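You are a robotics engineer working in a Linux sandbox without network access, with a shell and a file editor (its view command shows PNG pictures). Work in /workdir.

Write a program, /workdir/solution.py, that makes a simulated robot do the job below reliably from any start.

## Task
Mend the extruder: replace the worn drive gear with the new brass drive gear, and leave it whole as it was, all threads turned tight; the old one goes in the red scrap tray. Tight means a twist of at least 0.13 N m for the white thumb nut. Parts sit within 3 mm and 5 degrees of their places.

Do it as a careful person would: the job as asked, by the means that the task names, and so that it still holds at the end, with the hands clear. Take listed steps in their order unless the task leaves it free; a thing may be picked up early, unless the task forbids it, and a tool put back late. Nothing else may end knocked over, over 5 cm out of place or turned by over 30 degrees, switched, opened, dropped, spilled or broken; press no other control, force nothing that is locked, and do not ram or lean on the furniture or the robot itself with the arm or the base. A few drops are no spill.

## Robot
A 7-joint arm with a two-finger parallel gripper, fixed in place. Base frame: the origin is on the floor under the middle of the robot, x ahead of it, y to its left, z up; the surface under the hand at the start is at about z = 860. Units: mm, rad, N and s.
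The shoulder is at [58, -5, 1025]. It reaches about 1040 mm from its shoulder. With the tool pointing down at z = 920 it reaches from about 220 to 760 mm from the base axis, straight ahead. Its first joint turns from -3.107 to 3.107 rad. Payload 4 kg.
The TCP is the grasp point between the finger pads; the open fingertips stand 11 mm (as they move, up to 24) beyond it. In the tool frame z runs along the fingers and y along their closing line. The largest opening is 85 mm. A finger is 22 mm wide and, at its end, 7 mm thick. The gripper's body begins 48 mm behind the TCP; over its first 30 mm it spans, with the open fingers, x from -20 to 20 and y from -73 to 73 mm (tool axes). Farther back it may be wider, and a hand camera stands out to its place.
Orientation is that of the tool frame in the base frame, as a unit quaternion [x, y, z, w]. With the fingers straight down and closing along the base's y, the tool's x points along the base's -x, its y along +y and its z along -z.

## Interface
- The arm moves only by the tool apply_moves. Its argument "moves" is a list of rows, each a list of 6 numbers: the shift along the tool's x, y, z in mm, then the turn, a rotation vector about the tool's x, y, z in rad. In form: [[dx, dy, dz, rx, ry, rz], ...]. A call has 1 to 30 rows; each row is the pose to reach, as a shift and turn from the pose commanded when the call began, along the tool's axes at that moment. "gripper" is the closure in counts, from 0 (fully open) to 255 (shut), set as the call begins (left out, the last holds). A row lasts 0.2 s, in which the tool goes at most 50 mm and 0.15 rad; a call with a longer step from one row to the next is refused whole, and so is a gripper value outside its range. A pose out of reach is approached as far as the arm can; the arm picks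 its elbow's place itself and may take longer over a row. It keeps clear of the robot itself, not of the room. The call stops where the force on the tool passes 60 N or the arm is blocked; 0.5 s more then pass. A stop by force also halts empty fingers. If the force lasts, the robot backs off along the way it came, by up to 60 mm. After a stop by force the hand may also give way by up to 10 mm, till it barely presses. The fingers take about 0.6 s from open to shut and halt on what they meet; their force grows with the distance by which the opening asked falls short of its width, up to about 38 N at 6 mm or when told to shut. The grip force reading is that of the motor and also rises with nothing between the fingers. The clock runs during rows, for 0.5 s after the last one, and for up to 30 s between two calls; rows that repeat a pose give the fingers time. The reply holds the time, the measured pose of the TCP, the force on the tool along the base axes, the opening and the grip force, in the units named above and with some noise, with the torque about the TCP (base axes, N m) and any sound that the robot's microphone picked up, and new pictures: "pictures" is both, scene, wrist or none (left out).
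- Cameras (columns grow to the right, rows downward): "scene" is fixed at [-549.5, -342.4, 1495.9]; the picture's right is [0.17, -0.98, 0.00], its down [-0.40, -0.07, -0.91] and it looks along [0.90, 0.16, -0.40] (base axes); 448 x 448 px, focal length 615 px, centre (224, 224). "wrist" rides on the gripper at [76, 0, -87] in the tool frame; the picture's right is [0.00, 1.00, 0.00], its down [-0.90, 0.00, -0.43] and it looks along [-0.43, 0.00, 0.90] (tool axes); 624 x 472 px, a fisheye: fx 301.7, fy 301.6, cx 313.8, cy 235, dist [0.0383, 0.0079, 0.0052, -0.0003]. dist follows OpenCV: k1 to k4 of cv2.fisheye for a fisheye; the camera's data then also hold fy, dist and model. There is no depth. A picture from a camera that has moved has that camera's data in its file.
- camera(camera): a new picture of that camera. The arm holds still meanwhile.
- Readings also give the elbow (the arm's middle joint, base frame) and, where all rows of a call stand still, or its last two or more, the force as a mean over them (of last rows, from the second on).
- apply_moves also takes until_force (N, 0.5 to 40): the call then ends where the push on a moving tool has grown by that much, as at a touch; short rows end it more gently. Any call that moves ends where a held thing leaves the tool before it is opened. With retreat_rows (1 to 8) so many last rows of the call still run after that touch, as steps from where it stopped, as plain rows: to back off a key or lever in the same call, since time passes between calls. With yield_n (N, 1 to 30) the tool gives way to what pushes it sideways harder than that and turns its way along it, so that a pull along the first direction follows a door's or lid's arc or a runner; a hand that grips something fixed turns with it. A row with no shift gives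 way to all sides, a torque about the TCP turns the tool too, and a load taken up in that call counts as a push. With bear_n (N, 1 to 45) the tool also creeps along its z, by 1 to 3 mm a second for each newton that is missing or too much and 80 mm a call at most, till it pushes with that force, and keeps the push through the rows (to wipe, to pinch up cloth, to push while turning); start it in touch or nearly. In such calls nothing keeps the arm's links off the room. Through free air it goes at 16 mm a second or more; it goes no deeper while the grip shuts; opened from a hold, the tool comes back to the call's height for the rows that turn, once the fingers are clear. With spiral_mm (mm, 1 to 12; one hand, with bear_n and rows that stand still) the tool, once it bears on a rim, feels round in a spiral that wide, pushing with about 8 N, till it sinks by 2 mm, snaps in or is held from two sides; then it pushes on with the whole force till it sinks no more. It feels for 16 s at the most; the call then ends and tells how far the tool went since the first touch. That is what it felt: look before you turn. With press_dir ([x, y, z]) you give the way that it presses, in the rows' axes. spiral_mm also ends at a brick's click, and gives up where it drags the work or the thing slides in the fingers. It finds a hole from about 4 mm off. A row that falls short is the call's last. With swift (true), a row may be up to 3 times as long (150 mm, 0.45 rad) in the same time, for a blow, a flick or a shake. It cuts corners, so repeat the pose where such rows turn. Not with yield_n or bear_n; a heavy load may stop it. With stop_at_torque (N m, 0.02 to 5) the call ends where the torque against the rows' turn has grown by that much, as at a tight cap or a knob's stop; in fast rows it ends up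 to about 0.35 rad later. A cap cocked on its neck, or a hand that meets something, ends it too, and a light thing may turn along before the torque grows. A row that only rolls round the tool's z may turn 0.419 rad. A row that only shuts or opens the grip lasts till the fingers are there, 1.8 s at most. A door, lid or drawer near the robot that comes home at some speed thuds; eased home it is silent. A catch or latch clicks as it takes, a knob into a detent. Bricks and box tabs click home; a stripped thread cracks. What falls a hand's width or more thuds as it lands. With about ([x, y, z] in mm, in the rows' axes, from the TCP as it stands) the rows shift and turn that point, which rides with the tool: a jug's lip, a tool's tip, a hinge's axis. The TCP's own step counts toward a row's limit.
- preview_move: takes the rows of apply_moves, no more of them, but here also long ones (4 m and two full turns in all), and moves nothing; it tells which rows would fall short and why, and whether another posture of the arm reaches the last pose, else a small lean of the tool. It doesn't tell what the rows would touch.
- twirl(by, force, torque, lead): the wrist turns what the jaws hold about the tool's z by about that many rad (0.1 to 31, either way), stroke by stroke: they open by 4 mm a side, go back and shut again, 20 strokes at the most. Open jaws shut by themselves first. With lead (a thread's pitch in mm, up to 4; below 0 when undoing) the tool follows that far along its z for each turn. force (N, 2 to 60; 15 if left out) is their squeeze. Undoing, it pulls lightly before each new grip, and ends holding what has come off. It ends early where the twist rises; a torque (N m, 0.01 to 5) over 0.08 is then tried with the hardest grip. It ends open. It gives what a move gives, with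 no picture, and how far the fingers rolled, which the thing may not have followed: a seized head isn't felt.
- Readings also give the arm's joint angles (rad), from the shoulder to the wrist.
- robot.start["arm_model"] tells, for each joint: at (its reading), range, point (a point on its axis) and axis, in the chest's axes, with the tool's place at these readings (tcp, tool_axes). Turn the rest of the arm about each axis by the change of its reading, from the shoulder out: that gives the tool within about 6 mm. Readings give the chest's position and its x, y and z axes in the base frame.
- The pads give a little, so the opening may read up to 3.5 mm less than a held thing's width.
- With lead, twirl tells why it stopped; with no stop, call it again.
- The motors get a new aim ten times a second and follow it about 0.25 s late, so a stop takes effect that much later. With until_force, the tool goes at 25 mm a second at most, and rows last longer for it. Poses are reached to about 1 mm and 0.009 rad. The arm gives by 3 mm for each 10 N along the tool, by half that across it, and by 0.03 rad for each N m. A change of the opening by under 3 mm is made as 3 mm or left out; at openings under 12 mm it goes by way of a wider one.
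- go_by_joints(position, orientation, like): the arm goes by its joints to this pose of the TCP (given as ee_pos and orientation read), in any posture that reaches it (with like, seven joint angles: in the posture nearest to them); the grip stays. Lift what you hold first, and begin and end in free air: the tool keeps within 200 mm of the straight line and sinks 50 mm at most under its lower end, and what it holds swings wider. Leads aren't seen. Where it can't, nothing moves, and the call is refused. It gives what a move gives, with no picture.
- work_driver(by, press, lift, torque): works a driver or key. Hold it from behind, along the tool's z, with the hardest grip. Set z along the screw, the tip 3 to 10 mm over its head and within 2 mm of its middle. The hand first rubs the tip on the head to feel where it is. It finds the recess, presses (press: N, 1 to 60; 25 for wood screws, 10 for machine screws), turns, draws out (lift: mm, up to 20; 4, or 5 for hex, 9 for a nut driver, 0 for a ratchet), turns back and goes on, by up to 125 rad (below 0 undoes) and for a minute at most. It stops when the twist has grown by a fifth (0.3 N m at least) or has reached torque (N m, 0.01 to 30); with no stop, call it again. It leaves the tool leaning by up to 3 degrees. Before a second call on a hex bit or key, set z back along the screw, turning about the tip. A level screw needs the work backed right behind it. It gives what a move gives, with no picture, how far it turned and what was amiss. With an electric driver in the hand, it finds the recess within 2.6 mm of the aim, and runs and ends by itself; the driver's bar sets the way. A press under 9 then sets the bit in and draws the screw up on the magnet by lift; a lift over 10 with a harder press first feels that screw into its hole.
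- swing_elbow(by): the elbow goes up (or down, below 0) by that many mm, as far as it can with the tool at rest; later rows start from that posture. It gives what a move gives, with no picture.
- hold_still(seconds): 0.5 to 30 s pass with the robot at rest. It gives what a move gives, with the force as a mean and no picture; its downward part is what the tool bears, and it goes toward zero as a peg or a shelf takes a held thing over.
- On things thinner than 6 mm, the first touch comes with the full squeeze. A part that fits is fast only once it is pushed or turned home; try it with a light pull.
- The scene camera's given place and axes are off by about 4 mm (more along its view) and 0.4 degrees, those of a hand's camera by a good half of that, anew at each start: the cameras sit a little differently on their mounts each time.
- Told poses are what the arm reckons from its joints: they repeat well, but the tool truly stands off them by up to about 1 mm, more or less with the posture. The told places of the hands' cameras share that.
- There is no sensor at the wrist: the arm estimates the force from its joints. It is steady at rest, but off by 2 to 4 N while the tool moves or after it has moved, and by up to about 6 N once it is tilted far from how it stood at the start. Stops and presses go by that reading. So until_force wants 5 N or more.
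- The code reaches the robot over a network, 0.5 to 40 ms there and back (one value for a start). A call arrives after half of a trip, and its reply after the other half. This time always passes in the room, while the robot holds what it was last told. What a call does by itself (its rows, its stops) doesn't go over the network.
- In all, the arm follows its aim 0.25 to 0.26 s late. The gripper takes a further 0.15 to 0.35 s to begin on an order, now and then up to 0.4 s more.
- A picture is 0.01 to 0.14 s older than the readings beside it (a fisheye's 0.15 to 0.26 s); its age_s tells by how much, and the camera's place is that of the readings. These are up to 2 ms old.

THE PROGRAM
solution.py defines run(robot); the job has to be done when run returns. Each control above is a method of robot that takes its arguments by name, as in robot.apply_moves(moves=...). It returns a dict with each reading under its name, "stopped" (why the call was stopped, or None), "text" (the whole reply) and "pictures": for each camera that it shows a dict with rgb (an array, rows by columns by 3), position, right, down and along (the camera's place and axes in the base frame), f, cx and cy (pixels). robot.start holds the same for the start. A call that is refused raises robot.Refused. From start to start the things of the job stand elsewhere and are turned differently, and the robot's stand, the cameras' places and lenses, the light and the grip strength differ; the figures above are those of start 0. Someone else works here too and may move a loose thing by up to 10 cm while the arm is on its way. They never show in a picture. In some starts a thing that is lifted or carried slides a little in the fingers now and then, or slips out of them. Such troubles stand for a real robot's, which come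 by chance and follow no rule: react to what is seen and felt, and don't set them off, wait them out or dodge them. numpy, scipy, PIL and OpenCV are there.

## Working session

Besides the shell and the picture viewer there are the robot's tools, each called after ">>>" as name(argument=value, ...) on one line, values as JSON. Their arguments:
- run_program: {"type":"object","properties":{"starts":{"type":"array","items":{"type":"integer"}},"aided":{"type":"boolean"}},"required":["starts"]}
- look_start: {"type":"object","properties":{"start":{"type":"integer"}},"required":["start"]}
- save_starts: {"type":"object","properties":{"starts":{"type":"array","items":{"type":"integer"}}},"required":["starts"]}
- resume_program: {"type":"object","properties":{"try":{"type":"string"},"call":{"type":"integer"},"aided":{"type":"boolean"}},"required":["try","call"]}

Start 0 reads:
t: 0.0
ee_pos: [385.5, -251.0, 1142.7]
orientation: [0.0, 1.0, 0.0, 0.0]
force: [0.0, 0.0, 0.0]
ft_torque: [0.0, 0.0, 0.0]
grip_width: 85.3
grip_force: 0.0
joint angles: [-0.384, 0.234, 0.379, 1.292, -0.086, 1.63, -2.396]
elbow: [150.0, -43.1, 1434.1]
chest position: [0.1, 0.1, 1024.6]
chest axes: [[1.0, 0.0004, 0.0], [-0.0004, 1.0, 0.0], [0.0, 0.0, 1.0]]
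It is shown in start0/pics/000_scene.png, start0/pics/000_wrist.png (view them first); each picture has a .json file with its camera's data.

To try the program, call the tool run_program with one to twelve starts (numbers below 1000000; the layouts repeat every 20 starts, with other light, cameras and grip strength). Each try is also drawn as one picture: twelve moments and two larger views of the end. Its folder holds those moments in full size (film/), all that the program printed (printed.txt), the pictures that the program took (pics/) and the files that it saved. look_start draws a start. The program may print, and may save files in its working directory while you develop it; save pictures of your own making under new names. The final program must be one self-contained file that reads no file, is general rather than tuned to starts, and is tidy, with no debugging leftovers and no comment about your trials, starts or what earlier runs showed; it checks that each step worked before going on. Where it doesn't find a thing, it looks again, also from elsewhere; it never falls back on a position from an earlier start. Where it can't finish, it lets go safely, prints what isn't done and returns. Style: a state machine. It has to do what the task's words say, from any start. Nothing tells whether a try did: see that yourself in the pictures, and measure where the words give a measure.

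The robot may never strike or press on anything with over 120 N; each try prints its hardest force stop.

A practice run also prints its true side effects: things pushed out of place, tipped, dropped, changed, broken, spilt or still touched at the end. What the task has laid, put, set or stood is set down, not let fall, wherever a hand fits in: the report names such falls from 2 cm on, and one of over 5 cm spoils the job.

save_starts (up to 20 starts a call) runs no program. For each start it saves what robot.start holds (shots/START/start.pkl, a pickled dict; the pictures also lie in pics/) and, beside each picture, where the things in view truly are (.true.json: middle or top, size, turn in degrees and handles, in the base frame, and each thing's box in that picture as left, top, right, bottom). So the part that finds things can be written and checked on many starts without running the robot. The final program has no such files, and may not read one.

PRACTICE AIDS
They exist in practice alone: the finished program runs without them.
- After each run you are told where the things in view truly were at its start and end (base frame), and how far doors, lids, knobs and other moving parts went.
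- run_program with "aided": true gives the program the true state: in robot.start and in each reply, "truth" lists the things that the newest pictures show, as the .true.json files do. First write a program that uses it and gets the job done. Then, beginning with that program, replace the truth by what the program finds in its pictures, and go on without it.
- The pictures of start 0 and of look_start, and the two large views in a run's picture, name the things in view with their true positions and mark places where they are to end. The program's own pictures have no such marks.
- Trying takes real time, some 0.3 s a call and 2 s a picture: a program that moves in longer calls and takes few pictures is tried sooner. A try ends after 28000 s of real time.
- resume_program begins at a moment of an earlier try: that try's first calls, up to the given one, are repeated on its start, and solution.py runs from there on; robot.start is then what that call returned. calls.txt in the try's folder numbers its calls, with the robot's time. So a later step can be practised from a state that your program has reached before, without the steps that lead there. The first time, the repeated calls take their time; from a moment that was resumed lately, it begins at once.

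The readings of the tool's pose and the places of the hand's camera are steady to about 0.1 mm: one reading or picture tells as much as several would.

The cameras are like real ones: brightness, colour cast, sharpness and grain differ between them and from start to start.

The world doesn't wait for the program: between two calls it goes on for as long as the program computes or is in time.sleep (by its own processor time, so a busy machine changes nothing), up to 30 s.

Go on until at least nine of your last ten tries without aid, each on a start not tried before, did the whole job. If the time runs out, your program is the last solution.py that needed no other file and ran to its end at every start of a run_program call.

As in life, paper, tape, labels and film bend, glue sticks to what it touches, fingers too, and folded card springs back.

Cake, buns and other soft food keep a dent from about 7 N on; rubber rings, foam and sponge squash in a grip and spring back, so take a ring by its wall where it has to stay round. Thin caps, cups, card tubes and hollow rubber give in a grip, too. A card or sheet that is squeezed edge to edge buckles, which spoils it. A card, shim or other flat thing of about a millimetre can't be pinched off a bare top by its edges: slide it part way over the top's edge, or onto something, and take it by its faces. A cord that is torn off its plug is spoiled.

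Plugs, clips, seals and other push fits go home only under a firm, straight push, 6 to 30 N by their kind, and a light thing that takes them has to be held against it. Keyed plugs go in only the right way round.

```bash
cd /workdir; ls -laR . | head -50; cat start0/pics/*.json; nproc; free -g; python3 --version
```

```text
.:
total 16
drwxr-xr-x  4 agent agent 4096 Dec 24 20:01 .
drwxr-xr-x 22 root  root  4096 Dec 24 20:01 ..
drwxr-xr-x  2 agent agent 4096 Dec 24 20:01 pics
drwxr-xr-x  3 agent agent 4096 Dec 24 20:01 start0

./pics:
total 8
drwxr-xr-x 2 agent agent 4096 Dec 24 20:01 .
drwxr-xr-x 4 agent agent 4096 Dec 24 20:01 ..

./start0:
total 12
drwxr-xr-x 3 agent agent 4096 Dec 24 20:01 .
drwxr-xr-x 4 agent agent 4096 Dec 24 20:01 ..
drwxr-xr-x 2 agent agent 4096 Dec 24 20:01 pics

./start0/pics:
total 804
drwxr-xr-x 2 agent agent   4096 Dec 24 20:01 .
drwxr-xr-x 3 agent agent   4096 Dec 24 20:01 ..
-rw-r--r-- 1 agent agent    198 Jan  1  1970 000_scene.json
-rw-r--r-- 1 agent agent 371686 Jan  1  1970 000_scene.png
-rw-r--r-- 1 agent agent    271 Jan  1  1970 000_wrist.json
-rw-r--r-- 1 agent agent 432870 Jan  1  1970 000_wrist.png
{"position": [-549.5, -342.4, 1495.9], "right": [0.1743, -0.9847, 0.0], "down": [-0.3985, -0.0705, -0.9144], "along": [0.9004, 0.1594, -0.4047], "f": 615.4, "cx": 224.0, "cy": 224.0, "age_s": 0.105}{"position": [309.2, -250.9, 1230.1], "right": [0.0003, 1.0, -0.0018], "down": [0.9022, 0.0005, 0.4313], "along": [0.4313, -0.0018, -0.9022], "f": 301.7, "cx": 313.8, "cy": 235.0, "fy": 301.6, "dist": [0.0383, 0.0079, 0.0052, -0.0003], "model": "fisheye", "age_s": 0.182}2
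               total        used        free      shared  buff/cache   available
Mem:               3           0           3           0           0           3
Swap:              0           0           0
Python 3.13.15
```

View /workdir/start0/pics/000_scene.png

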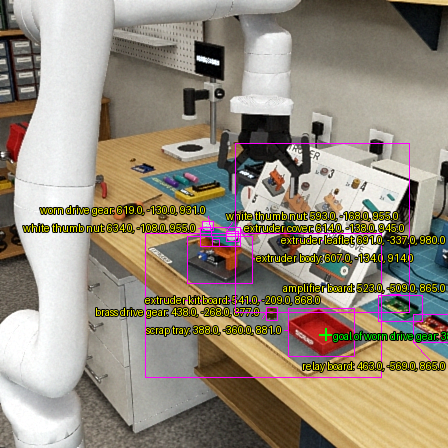

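View /workdir/start0/pics/000_wrist.png

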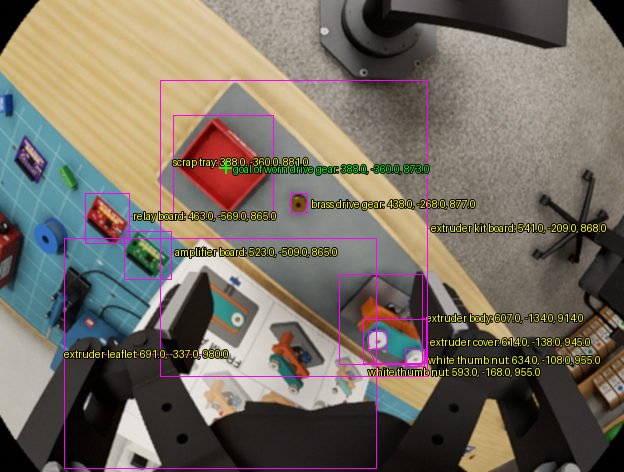

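>>> save_starts(starts=[0,1,2,3,4,5,6,7,8,9,10,11,12,13,14,15,16,17,18,19])

```text
shots/0: start.pkl, pics/000_scene.true.json, pics/000_wrist.true.json
shots/1: start.pkl, pics/000_scene.true.json, pics/000_wrist.true.json
shots/2: start.pkl, pics/000_scene.true.json, pics/000_wrist.true.json
shots/3: start.pkl, pics/000_scene.true.json, pics/000_wrist.true.json
shots/4: start.pkl, pics/000_scene.true.json, pics/000_wrist.true.json
shots/5: start.pkl, pics/000_scene.true.json, pics/000_wrist.true.json
shots/6: start.pkl, pics/000_scene.true.json, pics/000_wrist.true.json
shots/7: start.pkl, pics/000_scene.true.json, pics/000_wrist.true.json
shots/8: start.pkl, pics/000_scene.true.json, pics/000_wrist.true.json
shots/9: start.pkl, pics/000_scene.true.json, pics/000_wrist.true.json
shots/10: start.pkl, pics/000_scene.true.json, pics/000_wrist.true.json
shots/11: start.pkl, pics/000_scene.true.json, pics/000_wrist.true.json
shots/12: start.pkl, pics/000_scene.true.json, pics/000_wrist.true.json
shots/13: start.pkl, pics/000_scene.true.json, pics/000_wrist.true.json
shots/14: start.pkl, pics/000_scene.true.json, pics/000_wrist.true.json
shots/15: start.pkl, pics/000_scene.true.json, pics/000_wrist.true.json
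shots/16: start.pkl, pics/000_scene.true.json, pics/000_wrist.true.json
shots/17: start.pkl, pics/000_scene.true.json, pics/000_wrist.true.json
shots/18: start.pkl, pics/000_scene.true.json, pics/000_wrist.true.json
shots/19: start.pkl, pics/000_scene.true.json, pics/000_wrist.true.json
```

```bash
cd /workdir; ls -R shots/0; cat shots/0/pics/000_wrist.true.json; echo; cat shots/0/pics/000_scene.true.json; python3 -c "
import pickle
d=pickle.load(open('shots/0/start.pkl','rb'))
for k,v in d.items():
    if k=='pictures':
        for c,p in v.items():
            print(c,{a:(b if a!='rgb' else b.shape) for a,b in p.items()})
    else: print(k,v)
"; pip list 2>/dev/null
```

```text
shots/0:
pics
start.pkl

shots/0/pics:
000_scene.json
000_scene.png
000_scene.true.json
000_wrist.json
000_wrist.png
000_wrist.true.json
{"time_s": 0.0, "things": [{"name": "extruder body", "centre": [607.0, -134.0, 914.0], "size": [120.0, 100.0, 91.0], "yaw": -125.0, "tilt": 0, "foot_top_z": [869.0, 960.0], "box": [339, 274, 422, 364]}, {"name": "brass drive gear", "centre": [438.0, -268.0, 877.0], "size": [20.0, 20.0, 16.0], "yaw": -135.0, "tilt": 0, "foot_top_z": [869.0, 885.0], "box": [291, 193, 307, 212]}, {"name": "extruder cover", "centre": [614.0, -138.0, 945.0], "size": [94.0, 34.0, 8.0], "yaw": -125.0, "tilt": 0, "foot_top_z": [941.0, 949.0], "box": [363, 319, 426, 363]}, {"name": "white thumb nut", "centre": [634.0, -108.0, 955.0], "size": [23.0, 23.0, 13.0], "yaw": -125.0, "tilt": 0, "foot_top_z": [949.0, 962.0], "box": [405, 349, 424, 366]}, {"name": "white thumb nut", "centre": [593.0, -168.0, 955.0], "size": [23.0, 23.0, 13.0], "yaw": -125.0, "tilt": 0, "foot_top_z": [949.0, 962.0], "box": [368, 331, 387, 349]}, {"name": "worn drive gear", "centre": [619.0, -130.0, 931.0], "size":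 [20.0, 20.0, 16.0], "yaw": -125.0, "tilt": 0, "foot_top_z": [923.0, 939.0]}, {"name": "red scrap tray", "top": [388.0, -360.0, 873.0], "size": [82.0, 66.0], "yaw": -135.0}, {"name": "scrap tray", "centre": [388.0, -360.0, 881.0], "size": [90.0, 75.0, 24.0], "yaw": -135.0, "tilt": 0, "foot_top_z": [869.0, 893.0], "box": [173, 115, 273, 215]}, {"name": "extruder kit board", "centre": [541.0, -209.0, 868.0], "size": [560.0, 180.0, 17.0], "yaw": -135.0, "tilt": 0, "foot_top_z": [860.0, 877.0], "box": [160, 80, 427, 376]}, {"name": "extruder leaflet", "centre": [691.0, -337.0, 980.0], "size": [380.0, 178.0, 239.0], "yaw": -135.0, "tilt": 0, "foot_top_z": [860.0, 1099.0], "box": [64, 238, 376, 468]}, {"name": "amplifier board", "centre": [523.0, -509.0, 865.0], "size": [66.0, 50.0, 11.0], "yaw": -135.0, "tilt": 0, "foot_top_z": [860.0, 871.0], "box": [124, 231, 171, 279]}, {"name": "relay board", "centre": [463.0, -569.0, 865.0], "size": [66.0, 50.0, 11.0], "yaw": -135.0, "tilt": 0, "foot_top_z": [860.0, 871.0], "box": [85, 193, 129, 243]}]}
{"time_s": 0.0, "things": [{"name": "extruder body", "centre": [607.0, -134.0, 914.0], "size": [120.0, 100.0, 91.0], "yaw": -125.0, "tilt": 0, "foot_top_z": [869.0, 960.0], "box": [187, 236, 252, 283]}, {"name": "brass drive gear", "centre": [438.0, -268.0, 877.0], "size": [20.0, 20.0, 16.0], "yaw": -135.0, "tilt": 0, "foot_top_z": [869.0, 885.0], "box": [266, 307, 277, 320]}, {"name": "extruder cover", "centre": [614.0, -138.0, 945.0], "size": [94.0, 34.0, 8.0], "yaw": -125.0, "tilt": 0, "foot_top_z": [941.0, 949.0], "box": [200, 227, 240, 246]}, {"name": "white thumb nut", "centre": [634.0, -108.0, 955.0], "size": [23.0, 23.0, 13.0], "yaw": -125.0, "tilt": 0, "foot_top_z": [949.0, 962.0], "box": [202, 221, 213, 230]}, {"name": "white thumb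 nut", "centre": [593.0, -168.0, 955.0], "size": [23.0, 23.0, 13.0], "yaw": -125.0, "tilt": 0, "foot_top_z": [949.0, 962.0], "box": [226, 231, 238, 241]}, {"name": "worn drive gear", "centre": [619.0, -130.0, 931.0], "size": [20.0, 20.0, 16.0], "yaw": -125.0, "tilt": 0, "foot_top_z": [923.0, 939.0], "box": [212, 239, 219, 246]}, {"name": "red scrap tray", "top": [388.0, -360.0, 873.0], "size": [82.0, 66.0], "yaw": -135.0}, {"name": "scrap tray", "centre": [388.0, -360.0, 881.0], "size": [90.0, 75.0, 24.0], "yaw": -135.0, "tilt": 0, "foot_top_z": [869.0, 893.0], "box": [288, 308, 354, 356]}, {"name": "extruder kit board", "centre": [541.0, -209.0, 868.0], "size": [560.0, 180.0, 17.0], "yaw": -135.0, "tilt": 0, "foot_top_z": [860.0, 877.0], "box": [145, 233, 381, 377]}, {"name": "extruder leaflet", "centre": [691.0, -337.0, 980.0], "size": [380.0, 178.0, 239.0], "yaw": -135.0, "tilt": 0, "foot_top_z": [860.0, 1099.0], "box": [235, 143, 409, 312]}, {"name": "amplifier board", "centre": [523.0, -509.0, 865.0], "size": [66.0, 50.0, 11.0], "yaw": -135.0, "tilt": 0, "foot_top_z": [860.0, 871.0], "box": [378, 295, 422, 321]}, {"name": "relay board", "centre": [463.0, -569.0, 865.0], "size": [66.0, 50.0, 11.0], "yaw": -135.0, "tilt": 0, "foot_top_z": [860.0, 871.0], "box": [413, 314, 448, 342]}]}stopped None
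text t: 0.0
ee_pos: [385.5, -251.0, 1142.7]
orientation: [0.0, 1.0, 0.0, 0.0]
force: [0.0, 0.0, 0.0]
ft_torque: [0.0, 0.0, 0.0]
grip_width: 85.3
grip_force: 0.0
joint angles: [-0.384, 0.234, 0.379, 1.292, -0.086, 1.63, -2.396]
elbow: [150.0, -43.1, 1434.1]
chest position: [0.1, 0.1, 1024.6]
chest axes: [[1.0, 0.0004, 0.0], [-0.0004, 1.0, 0.0], [0.0, 0.0, 1.0]]
t 0.0
ee_pos [385.5, -251.0, 1142.7]
orientation [0.0, 1.0, 0.0, 0.0]
force [0.0, 0.0, 0.0]
ft_torque [0.0, 0.0, 0.0]
grip_width 85.3
grip_force 0.0
joint angles [-0.384, 0.234, 0.379, 1.292, -0.086, 1.63, -2.396]
elbow [150.0, -43.1, 1434.1]
chest position [0.1, 0.1, 1024.6]
chest axes [[1.0, 0.0004, 0.0], [-0.0004, 1.0, 0.0], [0.0, 0.0, 1.0]]
scene {'position': array([-549.5, -342.4, 1495.9]), 'right': array([ 0.1743, -0.9847,  0.    ]), 'down': array([-0.3985, -0.0705, -0.9144]), 'along': array([ 0.9004,  0.1594, -0.4047]), 'f': 615.4, 'cx': 224.0, 'cy': 224.0, 'age_s': 0.105, 'rgb': (448, 448, 3)}
wrist {'position': array([ 309.2, -250.9, 1230.1]), 'right': array([ 3.0e-04,  1.0e+00, -1.8e-03]), 'down': array([9.022e-01, 5.000e-04, 4.313e-01]), 'along': array([ 0.4313, -0.0018, -0.9022]), 'f': 301.7, 'cx': 313.8, 'cy': 235.0, 'fy': 301.6, 'dist': array([ 0.0383,  0.0079,  0.0052, -0.0003]), 'model': 'fisheye', 'age_s': 0.182, 'rgb': (472, 624, 3)}
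arm_model {'at': [-0.38327, 0.23335, 0.37786, 1.29242, -0.08552, 1.63066, -2.39546], 'range': [[-3.05433, 3.05433], [-2.19911, 2.19911], [-3.05433, 3.05433], [0.03491, 2.53073], [-3.05433, 3.05433], [-2.04204, 2.04204], [-3.05433, 3.05433]], 'point': [[60.0, 0.0, -128.4], [58.0, -5.0, 0.0], [100.7, -29.1, 204.7], [150.2, -42.6, 408.8], [307.2, -179.3, 421.0], [384.9, -251.0, 427.4], [385.2, -251.0, 259.9]], 'axis': [[0.0, 0.0, 1.0], [0.3739, 0.9275, 0.0], [-0.2144, 0.0864, -0.9729], [0.6805, 0.7278, -0.0853], [-0.7327, 0.6779, -0.0608], [0.6791, 0.734, -0.0001], [-0.0006, 0.0008, 1.0]], 'slides': [False, False, False, False, False, False, False], 'tcp': [385.2, -251.1, 117.9], 'tool_axes': [[-1.0, 0.0005, -0.0006], [0.0005, 1.0, -0.0008], [0.0006, -0.0008, -1.0]]}
```

```bash
cd /workdir; mkdir -p v; python3 -c "
import pickle,numpy as np
from PIL import Image
for cam in ['wrist','scene']:
  for b in range(2):
    ims=[pickle.load(open(f'shots/{i}/start.pkl','rb'))['pictures'][cam]['rgb'] for i in range(b*10,b*10+10)]
    ims+= [ims[0]*0]*2
    Image.fromarray(np.vstack([np.hstack(ims[r*3:r*3+3]) for r in range(4)])).save(f'v/{cam}{b}.png')
"
```

```text
(no output)
```

View /workdir/v/wrist0.png

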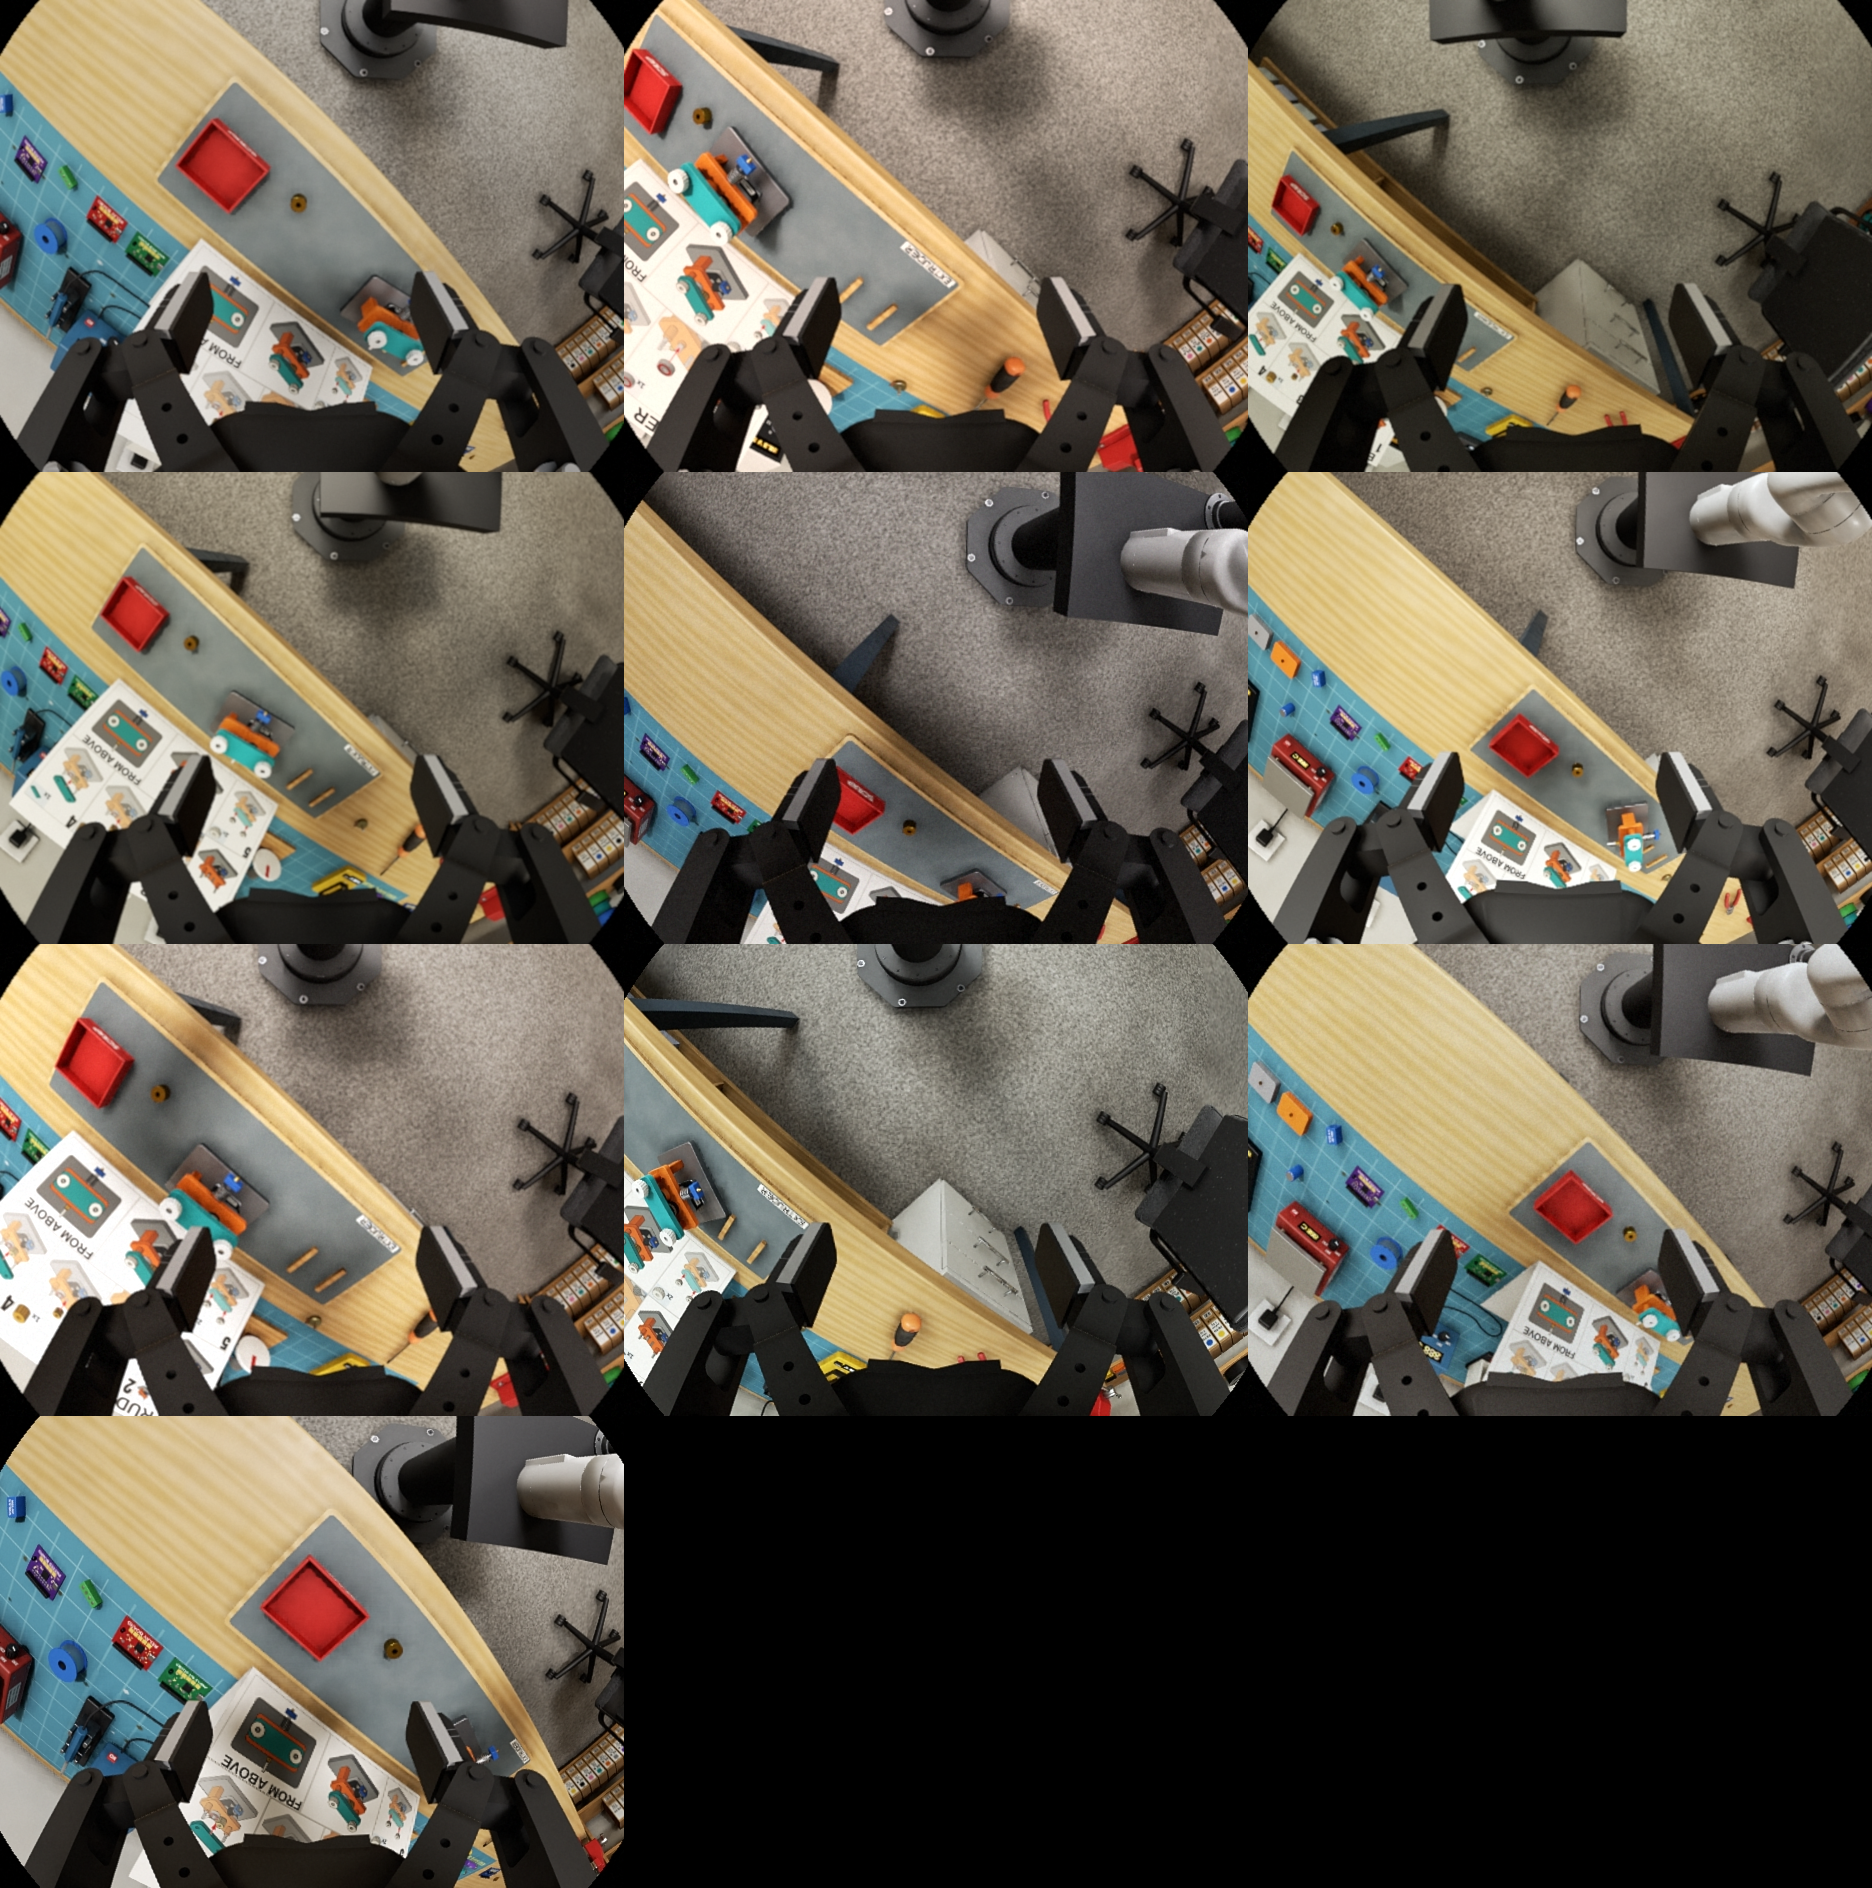

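View /workdir/v/wrist1.png

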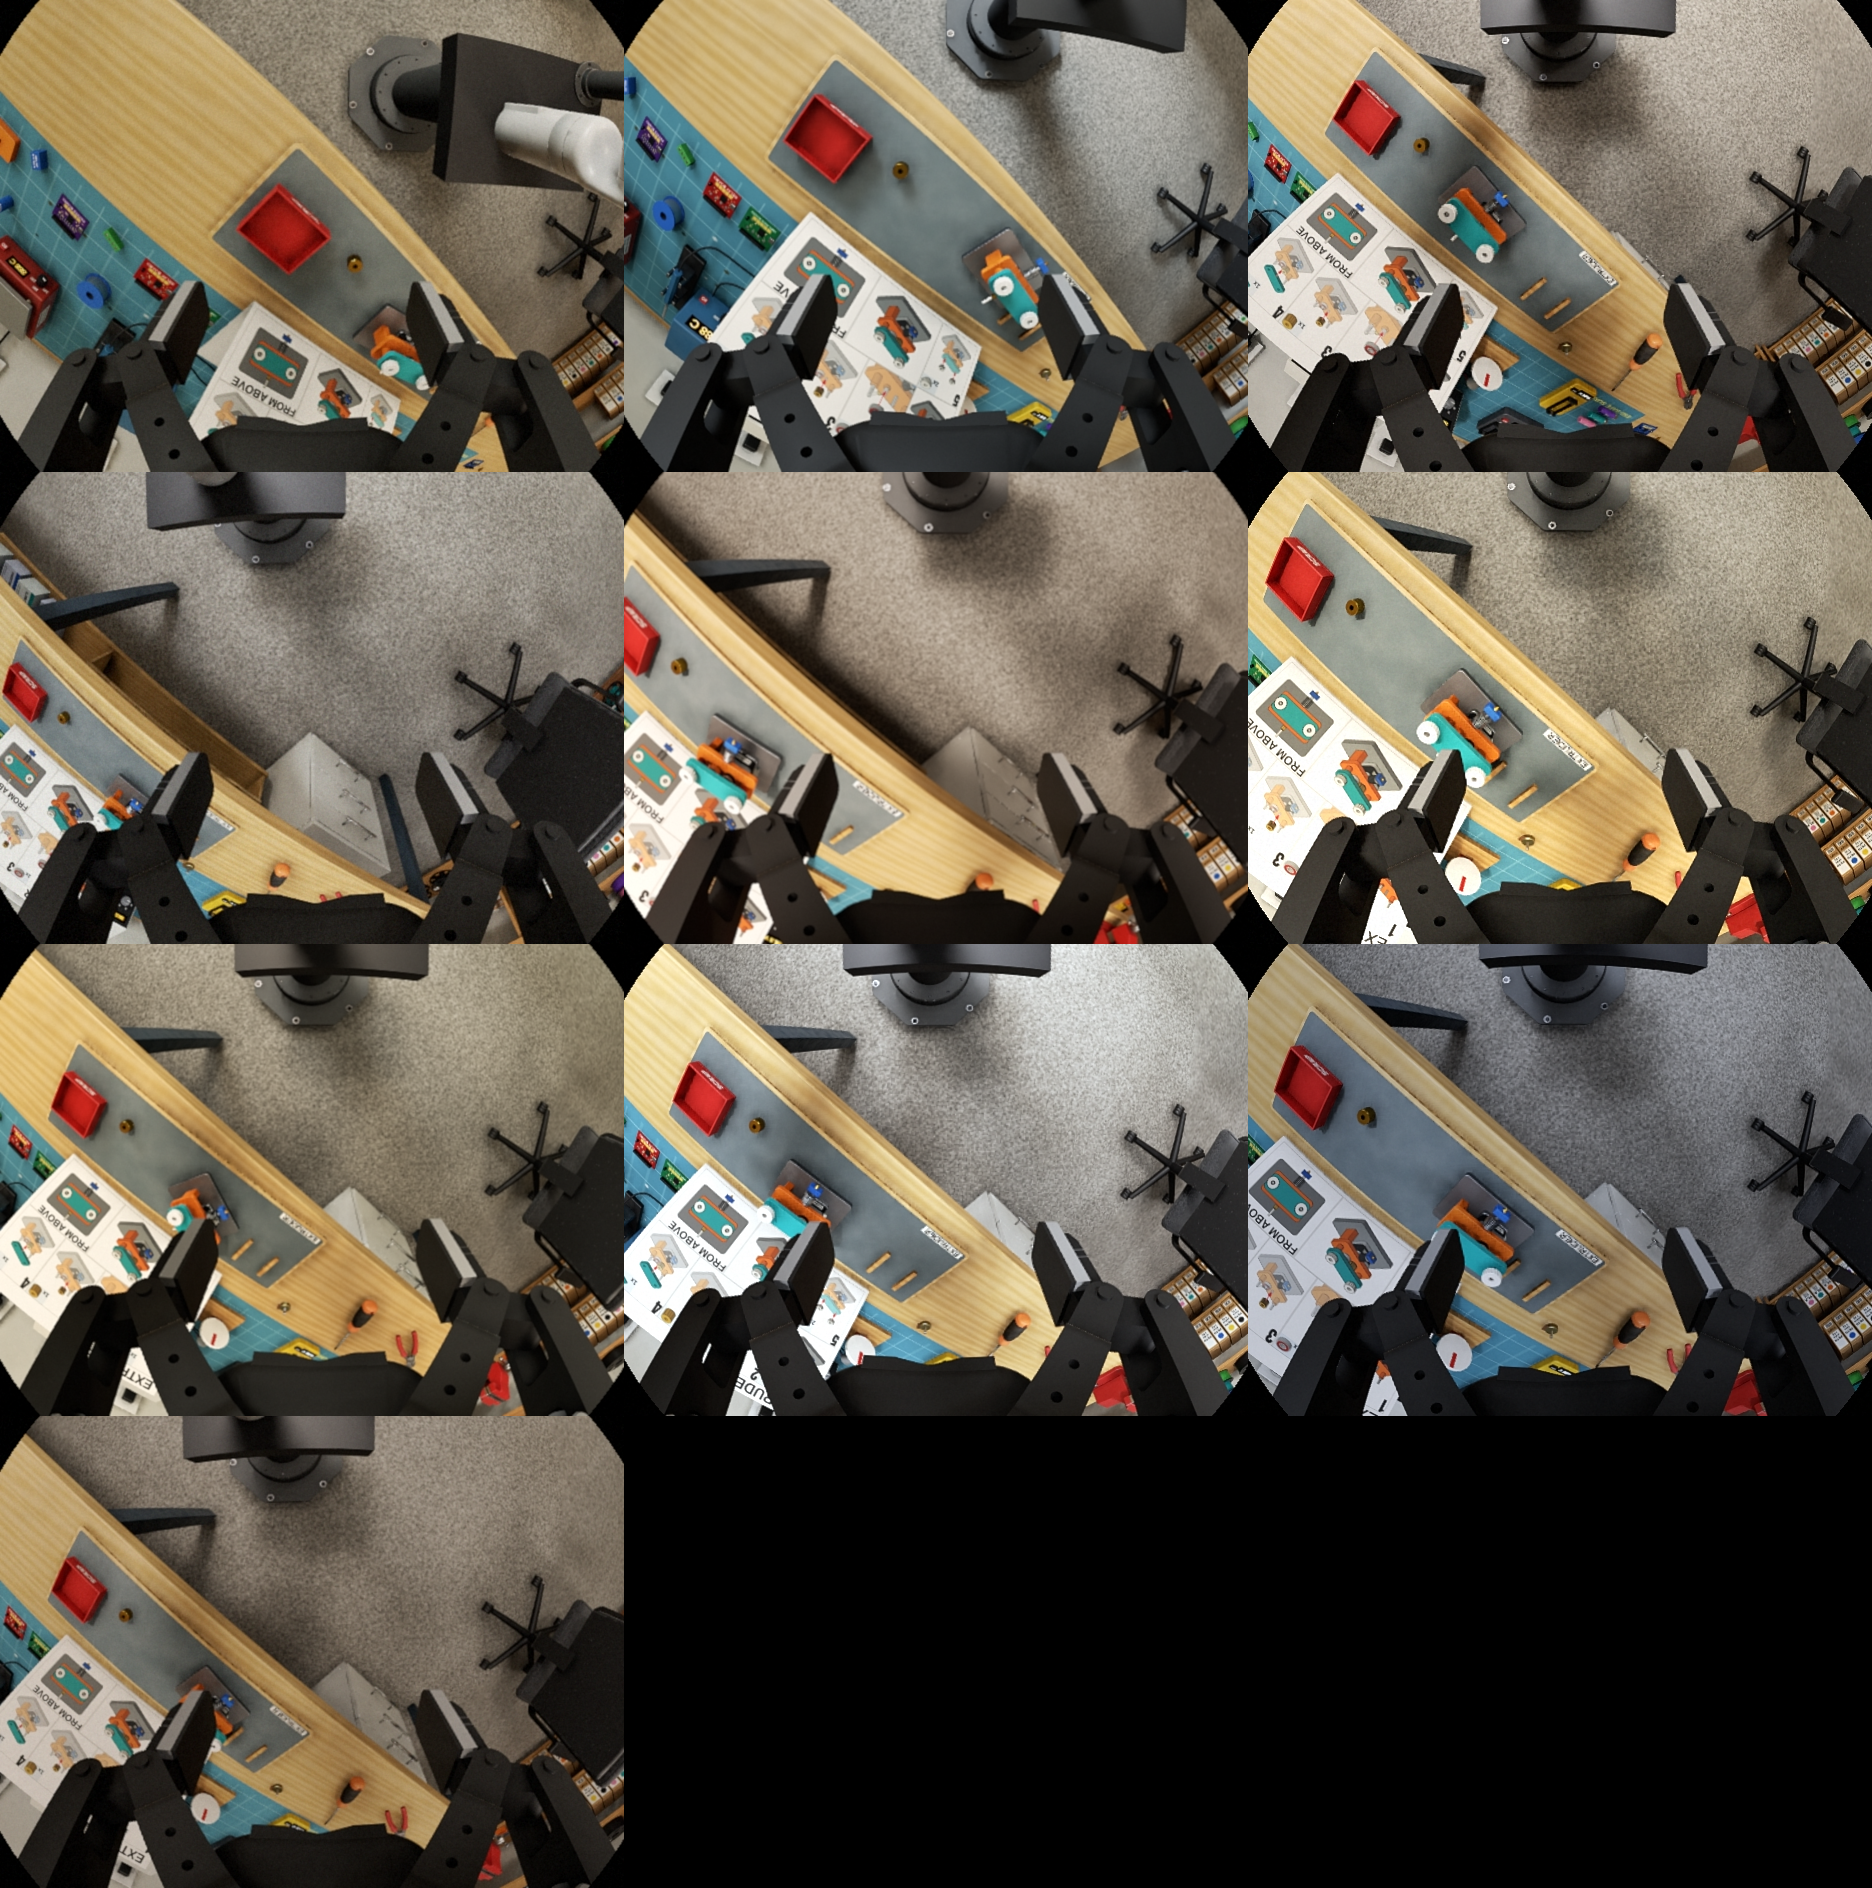

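View /workdir/v/scene0.png

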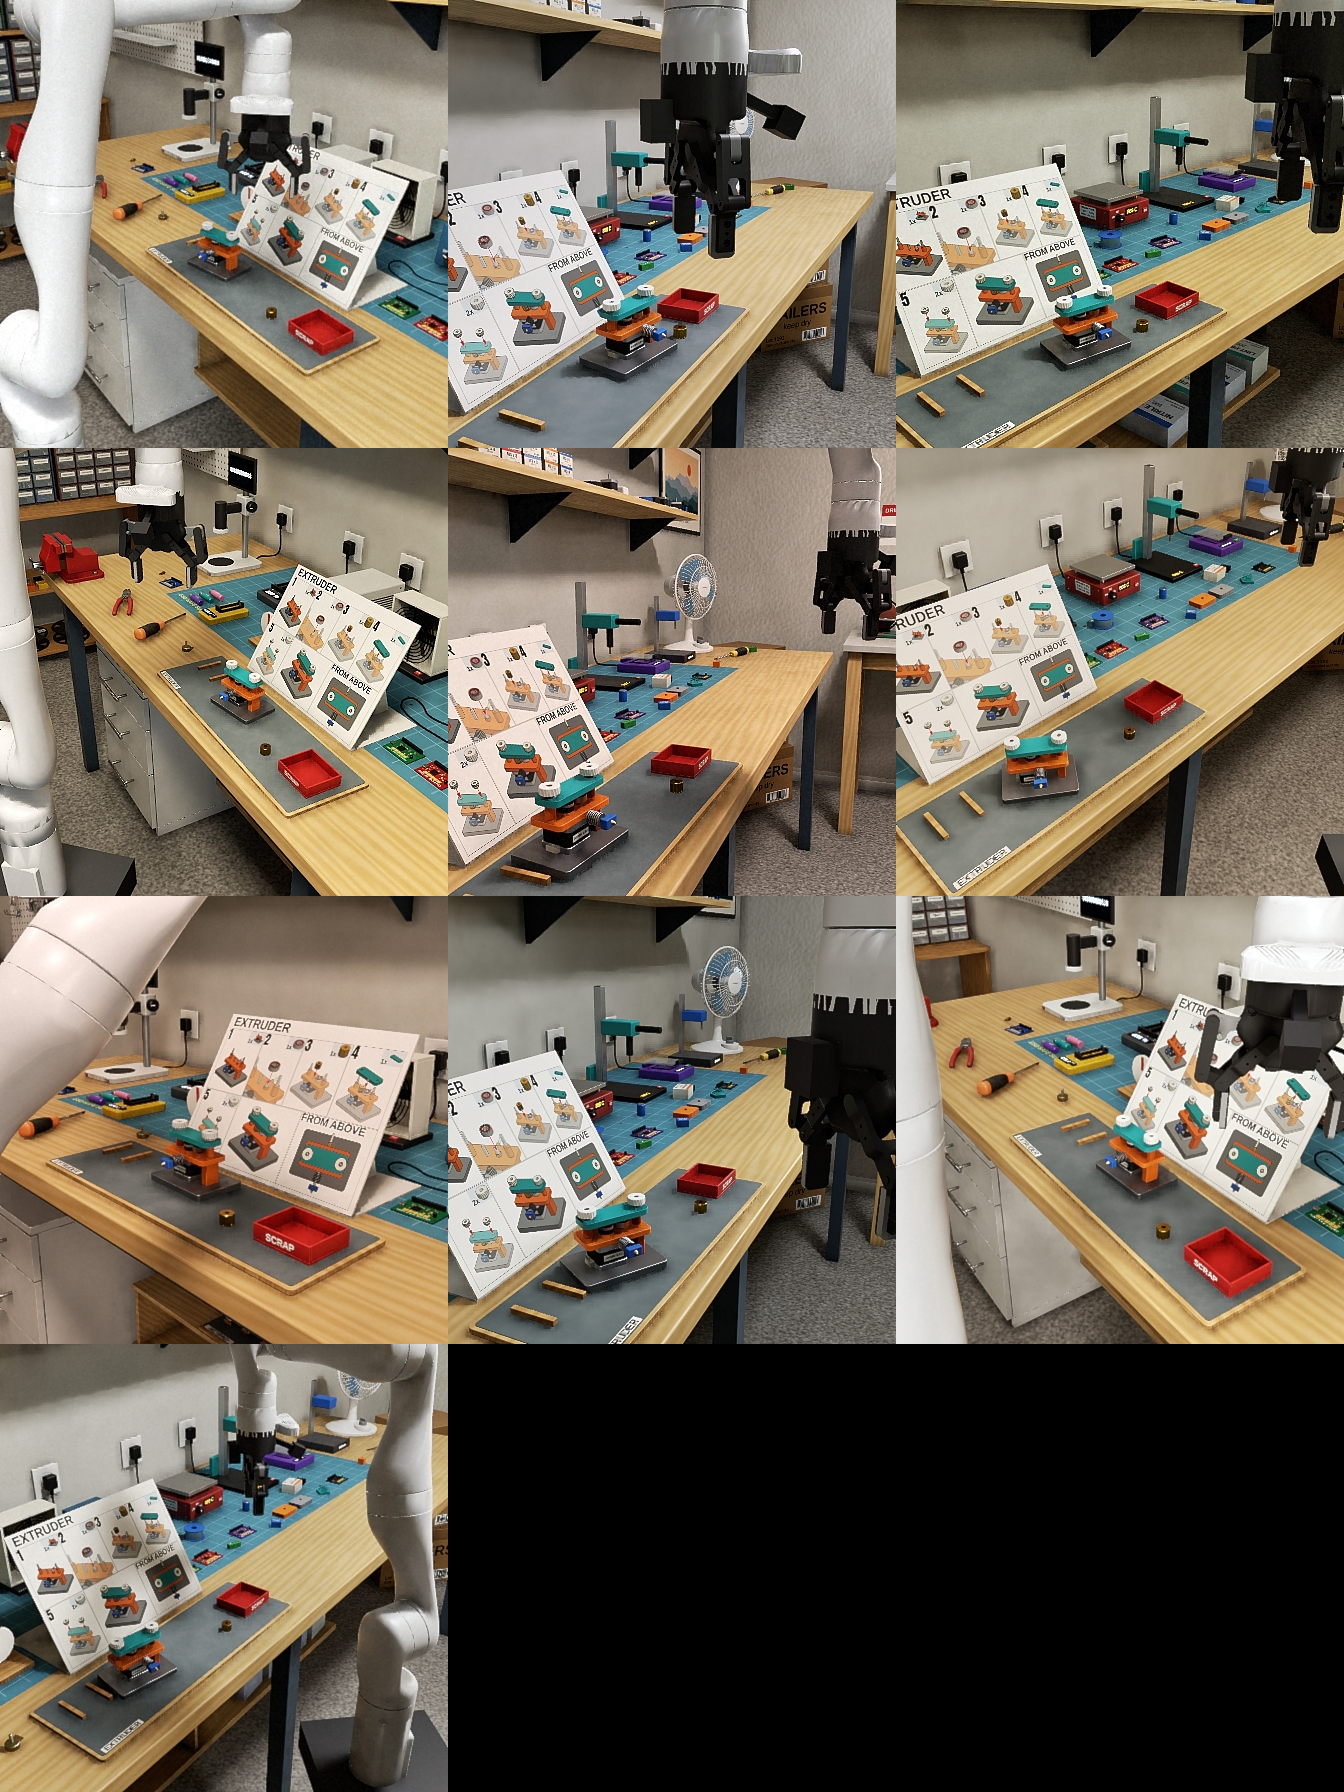

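```bash
cd /workdir; python3 -c "
import pickle,json,numpy as np
for i in range(20):
    d=pickle.load(open(f'shots/{i}/start.pkl','rb'))
    T={}
    for c in ['scene','wrist']:
        for t in json.load(open(f'shots/{i}/pics/000_{c}.true.json'))['things']:
            T[(t['name'],tuple(t.get('centre',t.get('top'))))]=t
    print(i,d['ee_pos'],d['orientation'],d['joint angles'])
    for k,t in sorted(T.items()):
        if k[0] in('red scrap tray',): continue
        print('    ',k,t['size'],t['yaw'])
" | head -150; python3 -c "import numpy,scipy,cv2,PIL;print(numpy.__version__,scipy.__version__,cv2.__version__,PIL.__version__)"; python3 -c "import matplotlib"
```

```text
0 [385.5, -251.0, 1142.7] [0.0, 1.0, 0.0, 0.0] [-0.384, 0.234, 0.379, 1.292, -0.086, 1.63, -2.396]
     ('amplifier board', (523.0, -509.0, 865.0)) [66.0, 50.0, 11.0] -135.0
     ('brass drive gear', (438.0, -268.0, 877.0)) [20.0, 20.0, 16.0] -135.0
     ('extruder body', (607.0, -134.0, 914.0)) [120.0, 100.0, 91.0] -125.0
     ('extruder cover', (614.0, -138.0, 945.0)) [94.0, 34.0, 8.0] -125.0
     ('extruder kit board', (541.0, -209.0, 868.0)) [560.0, 180.0, 17.0] -135.0
     ('extruder leaflet', (691.0, -337.0, 980.0)) [380.0, 178.0, 239.0] -135.0
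     ('relay board', (463.0, -569.0, 865.0)) [66.0, 50.0, 11.0] -135.0
     ('scrap tray', (388.0, -360.0, 881.0)) [90.0, 75.0, 24.0] -135.0
     ('white thumb nut', (593.0, -168.0, 955.0)) [23.0, 23.0, 13.0] -125.0
     ('white thumb nut', (634.0, -108.0, 955.0)) [23.0, 23.0, 13.0] -125.0
     ('worn drive gear', (619.0, -130.0, 931.0)) [20.0, 20.0, 16.0] -125.0
1 [459.0, -29.6, 1104.1] [-0.001, 1.0, -0.001, 0.0] [-2.375, -0.548, -1.611, 1.412, -0.55, 1.684, -2.454]
     ('brass drive gear', (376.0, -315.0, 877.0)) [20.0, 20.0, 16.0] -135.0
     ('extruder body', (461.0, -266.0, 914.0)) [120.0, 100.0, 91.0] -145.0
     ('extruder cover', (466.0, -273.0, 945.0)) [94.0, 34.0, 8.0] -145.0
     ('extruder kit board', (478.0, -255.0, 868.0)) [560.0, 180.0, 17.0] -135.0
     ('extruder leaflet', (612.0, -399.0, 980.0)) [380.0, 178.0, 239.0] -135.0
     ('idler bearing', (455.0, -280.0, 931.0)) [22.0, 22.0, 7.0] -145.0
     ('potentiometer', (835.0, -97.0, 873.0)) [24.0, 24.0, 26.0] -35.0
     ('white thumb nut', (436.0, -293.0, 955.0)) [23.0, 23.0, 13.0] -145.0
     ('white thumb nut', (495.0, -252.0, 955.0)) [23.0, 23.0, 13.0] -145.0
     ('worn drive gear', (474.0, -267.0, 931.0)) [20.0, 20.0, 16.0] -145.0
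2 [361.3, 106.7, 1204.7] [0.0, 1.0, 0.001, 0.001] [2.176, -0.333, 1.347, 1.349, 0.339, 1.852, 2.398]
     ('brass drive gear', (470.0, -298.0, 877.0)) [20.0, 20.0, 16.0] -135.0
     ('extruder body', (557.0, -236.0, 914.0)) [120.0, 100.0, 91.0] -146.0
     ('extruder cover', (561.0, -242.0, 945.0)) [94.0, 34.0, 8.0] -146.0
     ('idler bearing', (551.0, -249.0, 931.0)) [22.0, 22.0, 7.0] -146.0
     ('white thumb nut', (532.0, -263.0, 955.0)) [23.0, 23.0, 13.0] -146.0
     ('white thumb nut', (591.0, -222.0, 955.0)) [23.0, 23.0, 13.0] -146.0
     ('worn drive gear', (570.0, -237.0, 931.0)) [20.0, 20.0, 16.0] -146.0
3 [348.1, -142.4, 1210.8] [-0.001, 1.0, -0.001, 0.0] [-0.012, 0.028, 0.475, 1.306, -0.012, 1.812, -2.656]
     ('brass drive gear', (366.0, -324.0, 877.0)) [20.0, 20.0, 16.0] -137.0
     ('extruder body', (506.0, -239.0, 914.0)) [120.0, 100.0, 91.0] -125.0
     ('extruder cover', (512.0, -243.0, 945.0)) [94.0, 34.0, 8.0] -125.0
     ('extruder kit board', (470.0, -266.0, 868.0)) [560.0, 180.0, 17.0] -137.0
     ('scrap tray', (314.0, -414.0, 881.0)) [90.0, 75.0, 24.0] -137.0
     ('white thumb nut', (491.0, -272.0, 955.0)) [23.0, 23.0, 13.0] -125.0
     ('white thumb nut', (533.0, -214.0, 955.0)) [23.0, 23.0, 13.0] -125.0
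4 [181.4, -329.6, 1103.9] [0.0, 1.0, 0.0, 0.0] [-1.218, 0.091, 0.003, 1.578, 0.0, 1.473, -1.918]
     ('brass drive gear', (455.0, -373.0, 877.0)) [20.0, 20.0, 16.0] -137.0
     ('extruder body', (640.0, -252.0, 914.0)) [120.0, 100.0, 91.0] -143.0
     ('extruder cover', (644.0, -258.0, 945.0)) [94.0, 34.0, 8.0] -143.0
     ('extruder kit board', (559.0, -315.0, 868.0)) [560.0, 180.0, 17.0] -137.0
     ('idler bearing', (634.0, -266.0, 931.0)) [22.0, 22.0, 7.0] -143.0
     ('scrap tray', (403.0, -463.0, 881.0)) [90.0, 75.0, 24.0] -137.0
     ('white thumb nut', (615.0, -280.0, 955.0)) [23.0, 23.0, 13.0] -143.0
     ('white thumb nut', (673.0, -237.0, 955.0)) [23.0, 23.0, 13.0] -143.0
     ('worn drive gear', (652.0, -252.0, 931.0)) [20.0, 20.0, 16.0] -143.0
5 [254.1, -277.9, 1213.6] [-0.004, 1.0, -0.001, -0.001] [-0.483, 0.077, 0.545, 1.251, -0.038, 1.824, -2.117]
     ('brass drive gear', (502.0, -249.0, 877.0)) [20.0, 20.0, 16.0] -136.0
     ('extruder body', (650.0, -132.0, 914.0)) [120.0, 100.0, 91.0] -170.0
     ('extruder cover', (652.0, -140.0, 945.0)) [94.0, 34.0, 8.0] -170.0
     ('idler bearing', (639.0, -142.0, 931.0)) [22.0, 22.0, 7.0] -170.0
     ('scrap tray', (452.0, -341.0, 881.0)) [90.0, 75.0, 24.0] -136.0
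     ('white thumb nut', (616.0, -146.0, 955.0)) [23.0, 23.0, 13.0] -170.0
     ('white thumb nut', (687.0, -133.0, 955.0)) [23.0, 23.0, 13.0] -170.0
     ('worn drive gear', (662.0, -138.0, 931.0)) [20.0, 20.0, 16.0] -170.0
6 [447.3, -24.6, 1126.7] [0.001, 1.0, 0.0, 0.001] [2.135, -0.67, 1.363, 1.433, 0.675, 1.806, 2.499]
     ('brass drive gear', (418.0, -207.0, 877.0)) [20.0, 20.0, 16.0] -135.0
     ('extruder body', (549.0, -147.0, 914.0)) [120.0, 100.0, 91.0] -137.0
     ('extruder cover', (554.0, -152.0, 945.0)) [94.0, 34.0, 8.0] -137.0
     ('extruder kit board', (520.0, -146.0, 868.0)) [560.0, 180.0, 17.0] -135.0
     ('extruder leaflet', (655.0, -302.0, 980.0)) [380.0, 178.0, 239.0] -135.0
     ('idler bearing', (545.0, -161.0, 931.0)) [22.0, 22.0, 7.0] -137.0
     ('scrap tray', (369.0, -299.0, 881.0)) [90.0, 75.0, 24.0] -135.0
     ('white thumb nut', (528.0, -177.0, 955.0)) [23.0, 23.0, 13.0] -137.0
     ('white thumb nut', (580.0, -128.0, 955.0)) [23.0, 23.0, 13.0] -137.0
     ('worn drive gear', (562.0, -146.0, 931.0)) [20.0, 20.0, 16.0] -137.0
7 [431.6, 65.7, 1103.6] [0.001, 1.0, 0.001, 0.0] [-0.726, 0.407, -1.328, 1.478, 0.391, 1.56, 2.553]
     ('brass drive gear', (341.0, -411.0, 877.0)) [20.0, 20.0, 16.0] -136.0
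     ('extruder body', (517.0, -284.0, 914.0)) [120.0, 100.0, 91.0] -167.0
     ('extruder cover', (518.0, -292.0, 945.0)) [94.0, 34.0, 8.0] -167.0
     ('idler bearing', (506.0, -295.0, 931.0)) [22.0, 22.0, 7.0] -167.0
     ('white thumb nut', (483.0, -300.0, 955.0)) [23.0, 23.0, 13.0] -167.0
     ('white thumb nut', (553.0, -284.0, 955.0)) [23.0, 23.0, 13.0] -167.0
     ('worn drive gear', (528.0, -290.0, 931.0)) [20.0, 20.0, 16.0] -167.0
8 [223.1, -302.8, 1178.6] [0.0, 1.0, 0.0, 0.0] [-0.668, 0.072, 0.461, 1.367, -0.031, 1.71, -2.019]
     ('brass drive gear', (429.0, -191.0, 877.0)) [20.0, 20.0, 16.0] -136.0
     ('extruder body', (572.0, -124.0, 914.0)) [120.0, 100.0, 91.0] -133.0
     ('extruder cover', (578.0, -129.0, 945.0)) [94.0, 34.0, 8.0] -133.0
     ('relay board', (463.0, -498.0, 865.0)) [66.0, 50.0, 11.0] -135.0
     ('scrap tray', (378.0, -282.0, 881.0)) [90.0, 75.0, 24.0] -136.0
     ('terminal block', (389.0, -551.0, 867.0)) [36.0, 12.0, 14.0] 25.0
     ('white thumb nut', (553.0, -155.0, 955.0)) [23.0, 23.0, 13.0] -133.0
     ('white thumb nut', (603.0, -103.0, 955.0)) [23.0, 23.0, 13.0] -133.0
     ('worn drive gear', (585.0, -122.0, 931.0)) [20.0, 20.0, 16.0] -133.0
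9 [217.6, -371.9, 1103.4] [0.0, 1.0, 0.001, 0.0] [-1.171, 0.218, 0.003, 1.426, 0.0, 1.499, -1.969]
     ('amplifier board', (347.0, -544.0, 865.0)) [66.0, 50.0, 11.0] -135.0
     ('brass drive gear', (286.0, -275.0, 877.0)) [20.0, 20.0, 16.0] -134.0
     ('extruder body', (460.0, -144.0, 914.0)) [120.0, 100.0, 91.0] -146.0
     ('extruder cover', (465.0, -150.0, 945.0)) [94.0, 34.0, 8.0] -146.0
     ('extruder kit board', (388.0, -214.0, 868.0)) [560.0, 180.0, 17.0] -134.0
     ('extruder leaflet', (514.0, -372.0, 980.0)) [380.0, 178.0, 239.0] -135.0
     ('idler bearing', (454.0, -157.0, 931.0)) [22.0, 22.0, 7.0] -146.0
2.3.5 1.16.1 4.12.0 12.3.0Traceback (most recent call last):
  File "<string>", line 12, in <module>
    print('    ',k,t['size'],t['yaw'])
                   ~^^^^^^^^
KeyError: 'size'
Traceback (most recent call last):
  File "<string>", line 1, in <module>
    import matplotlib
ModuleNotFoundError: No module named 'matplotlib'
```

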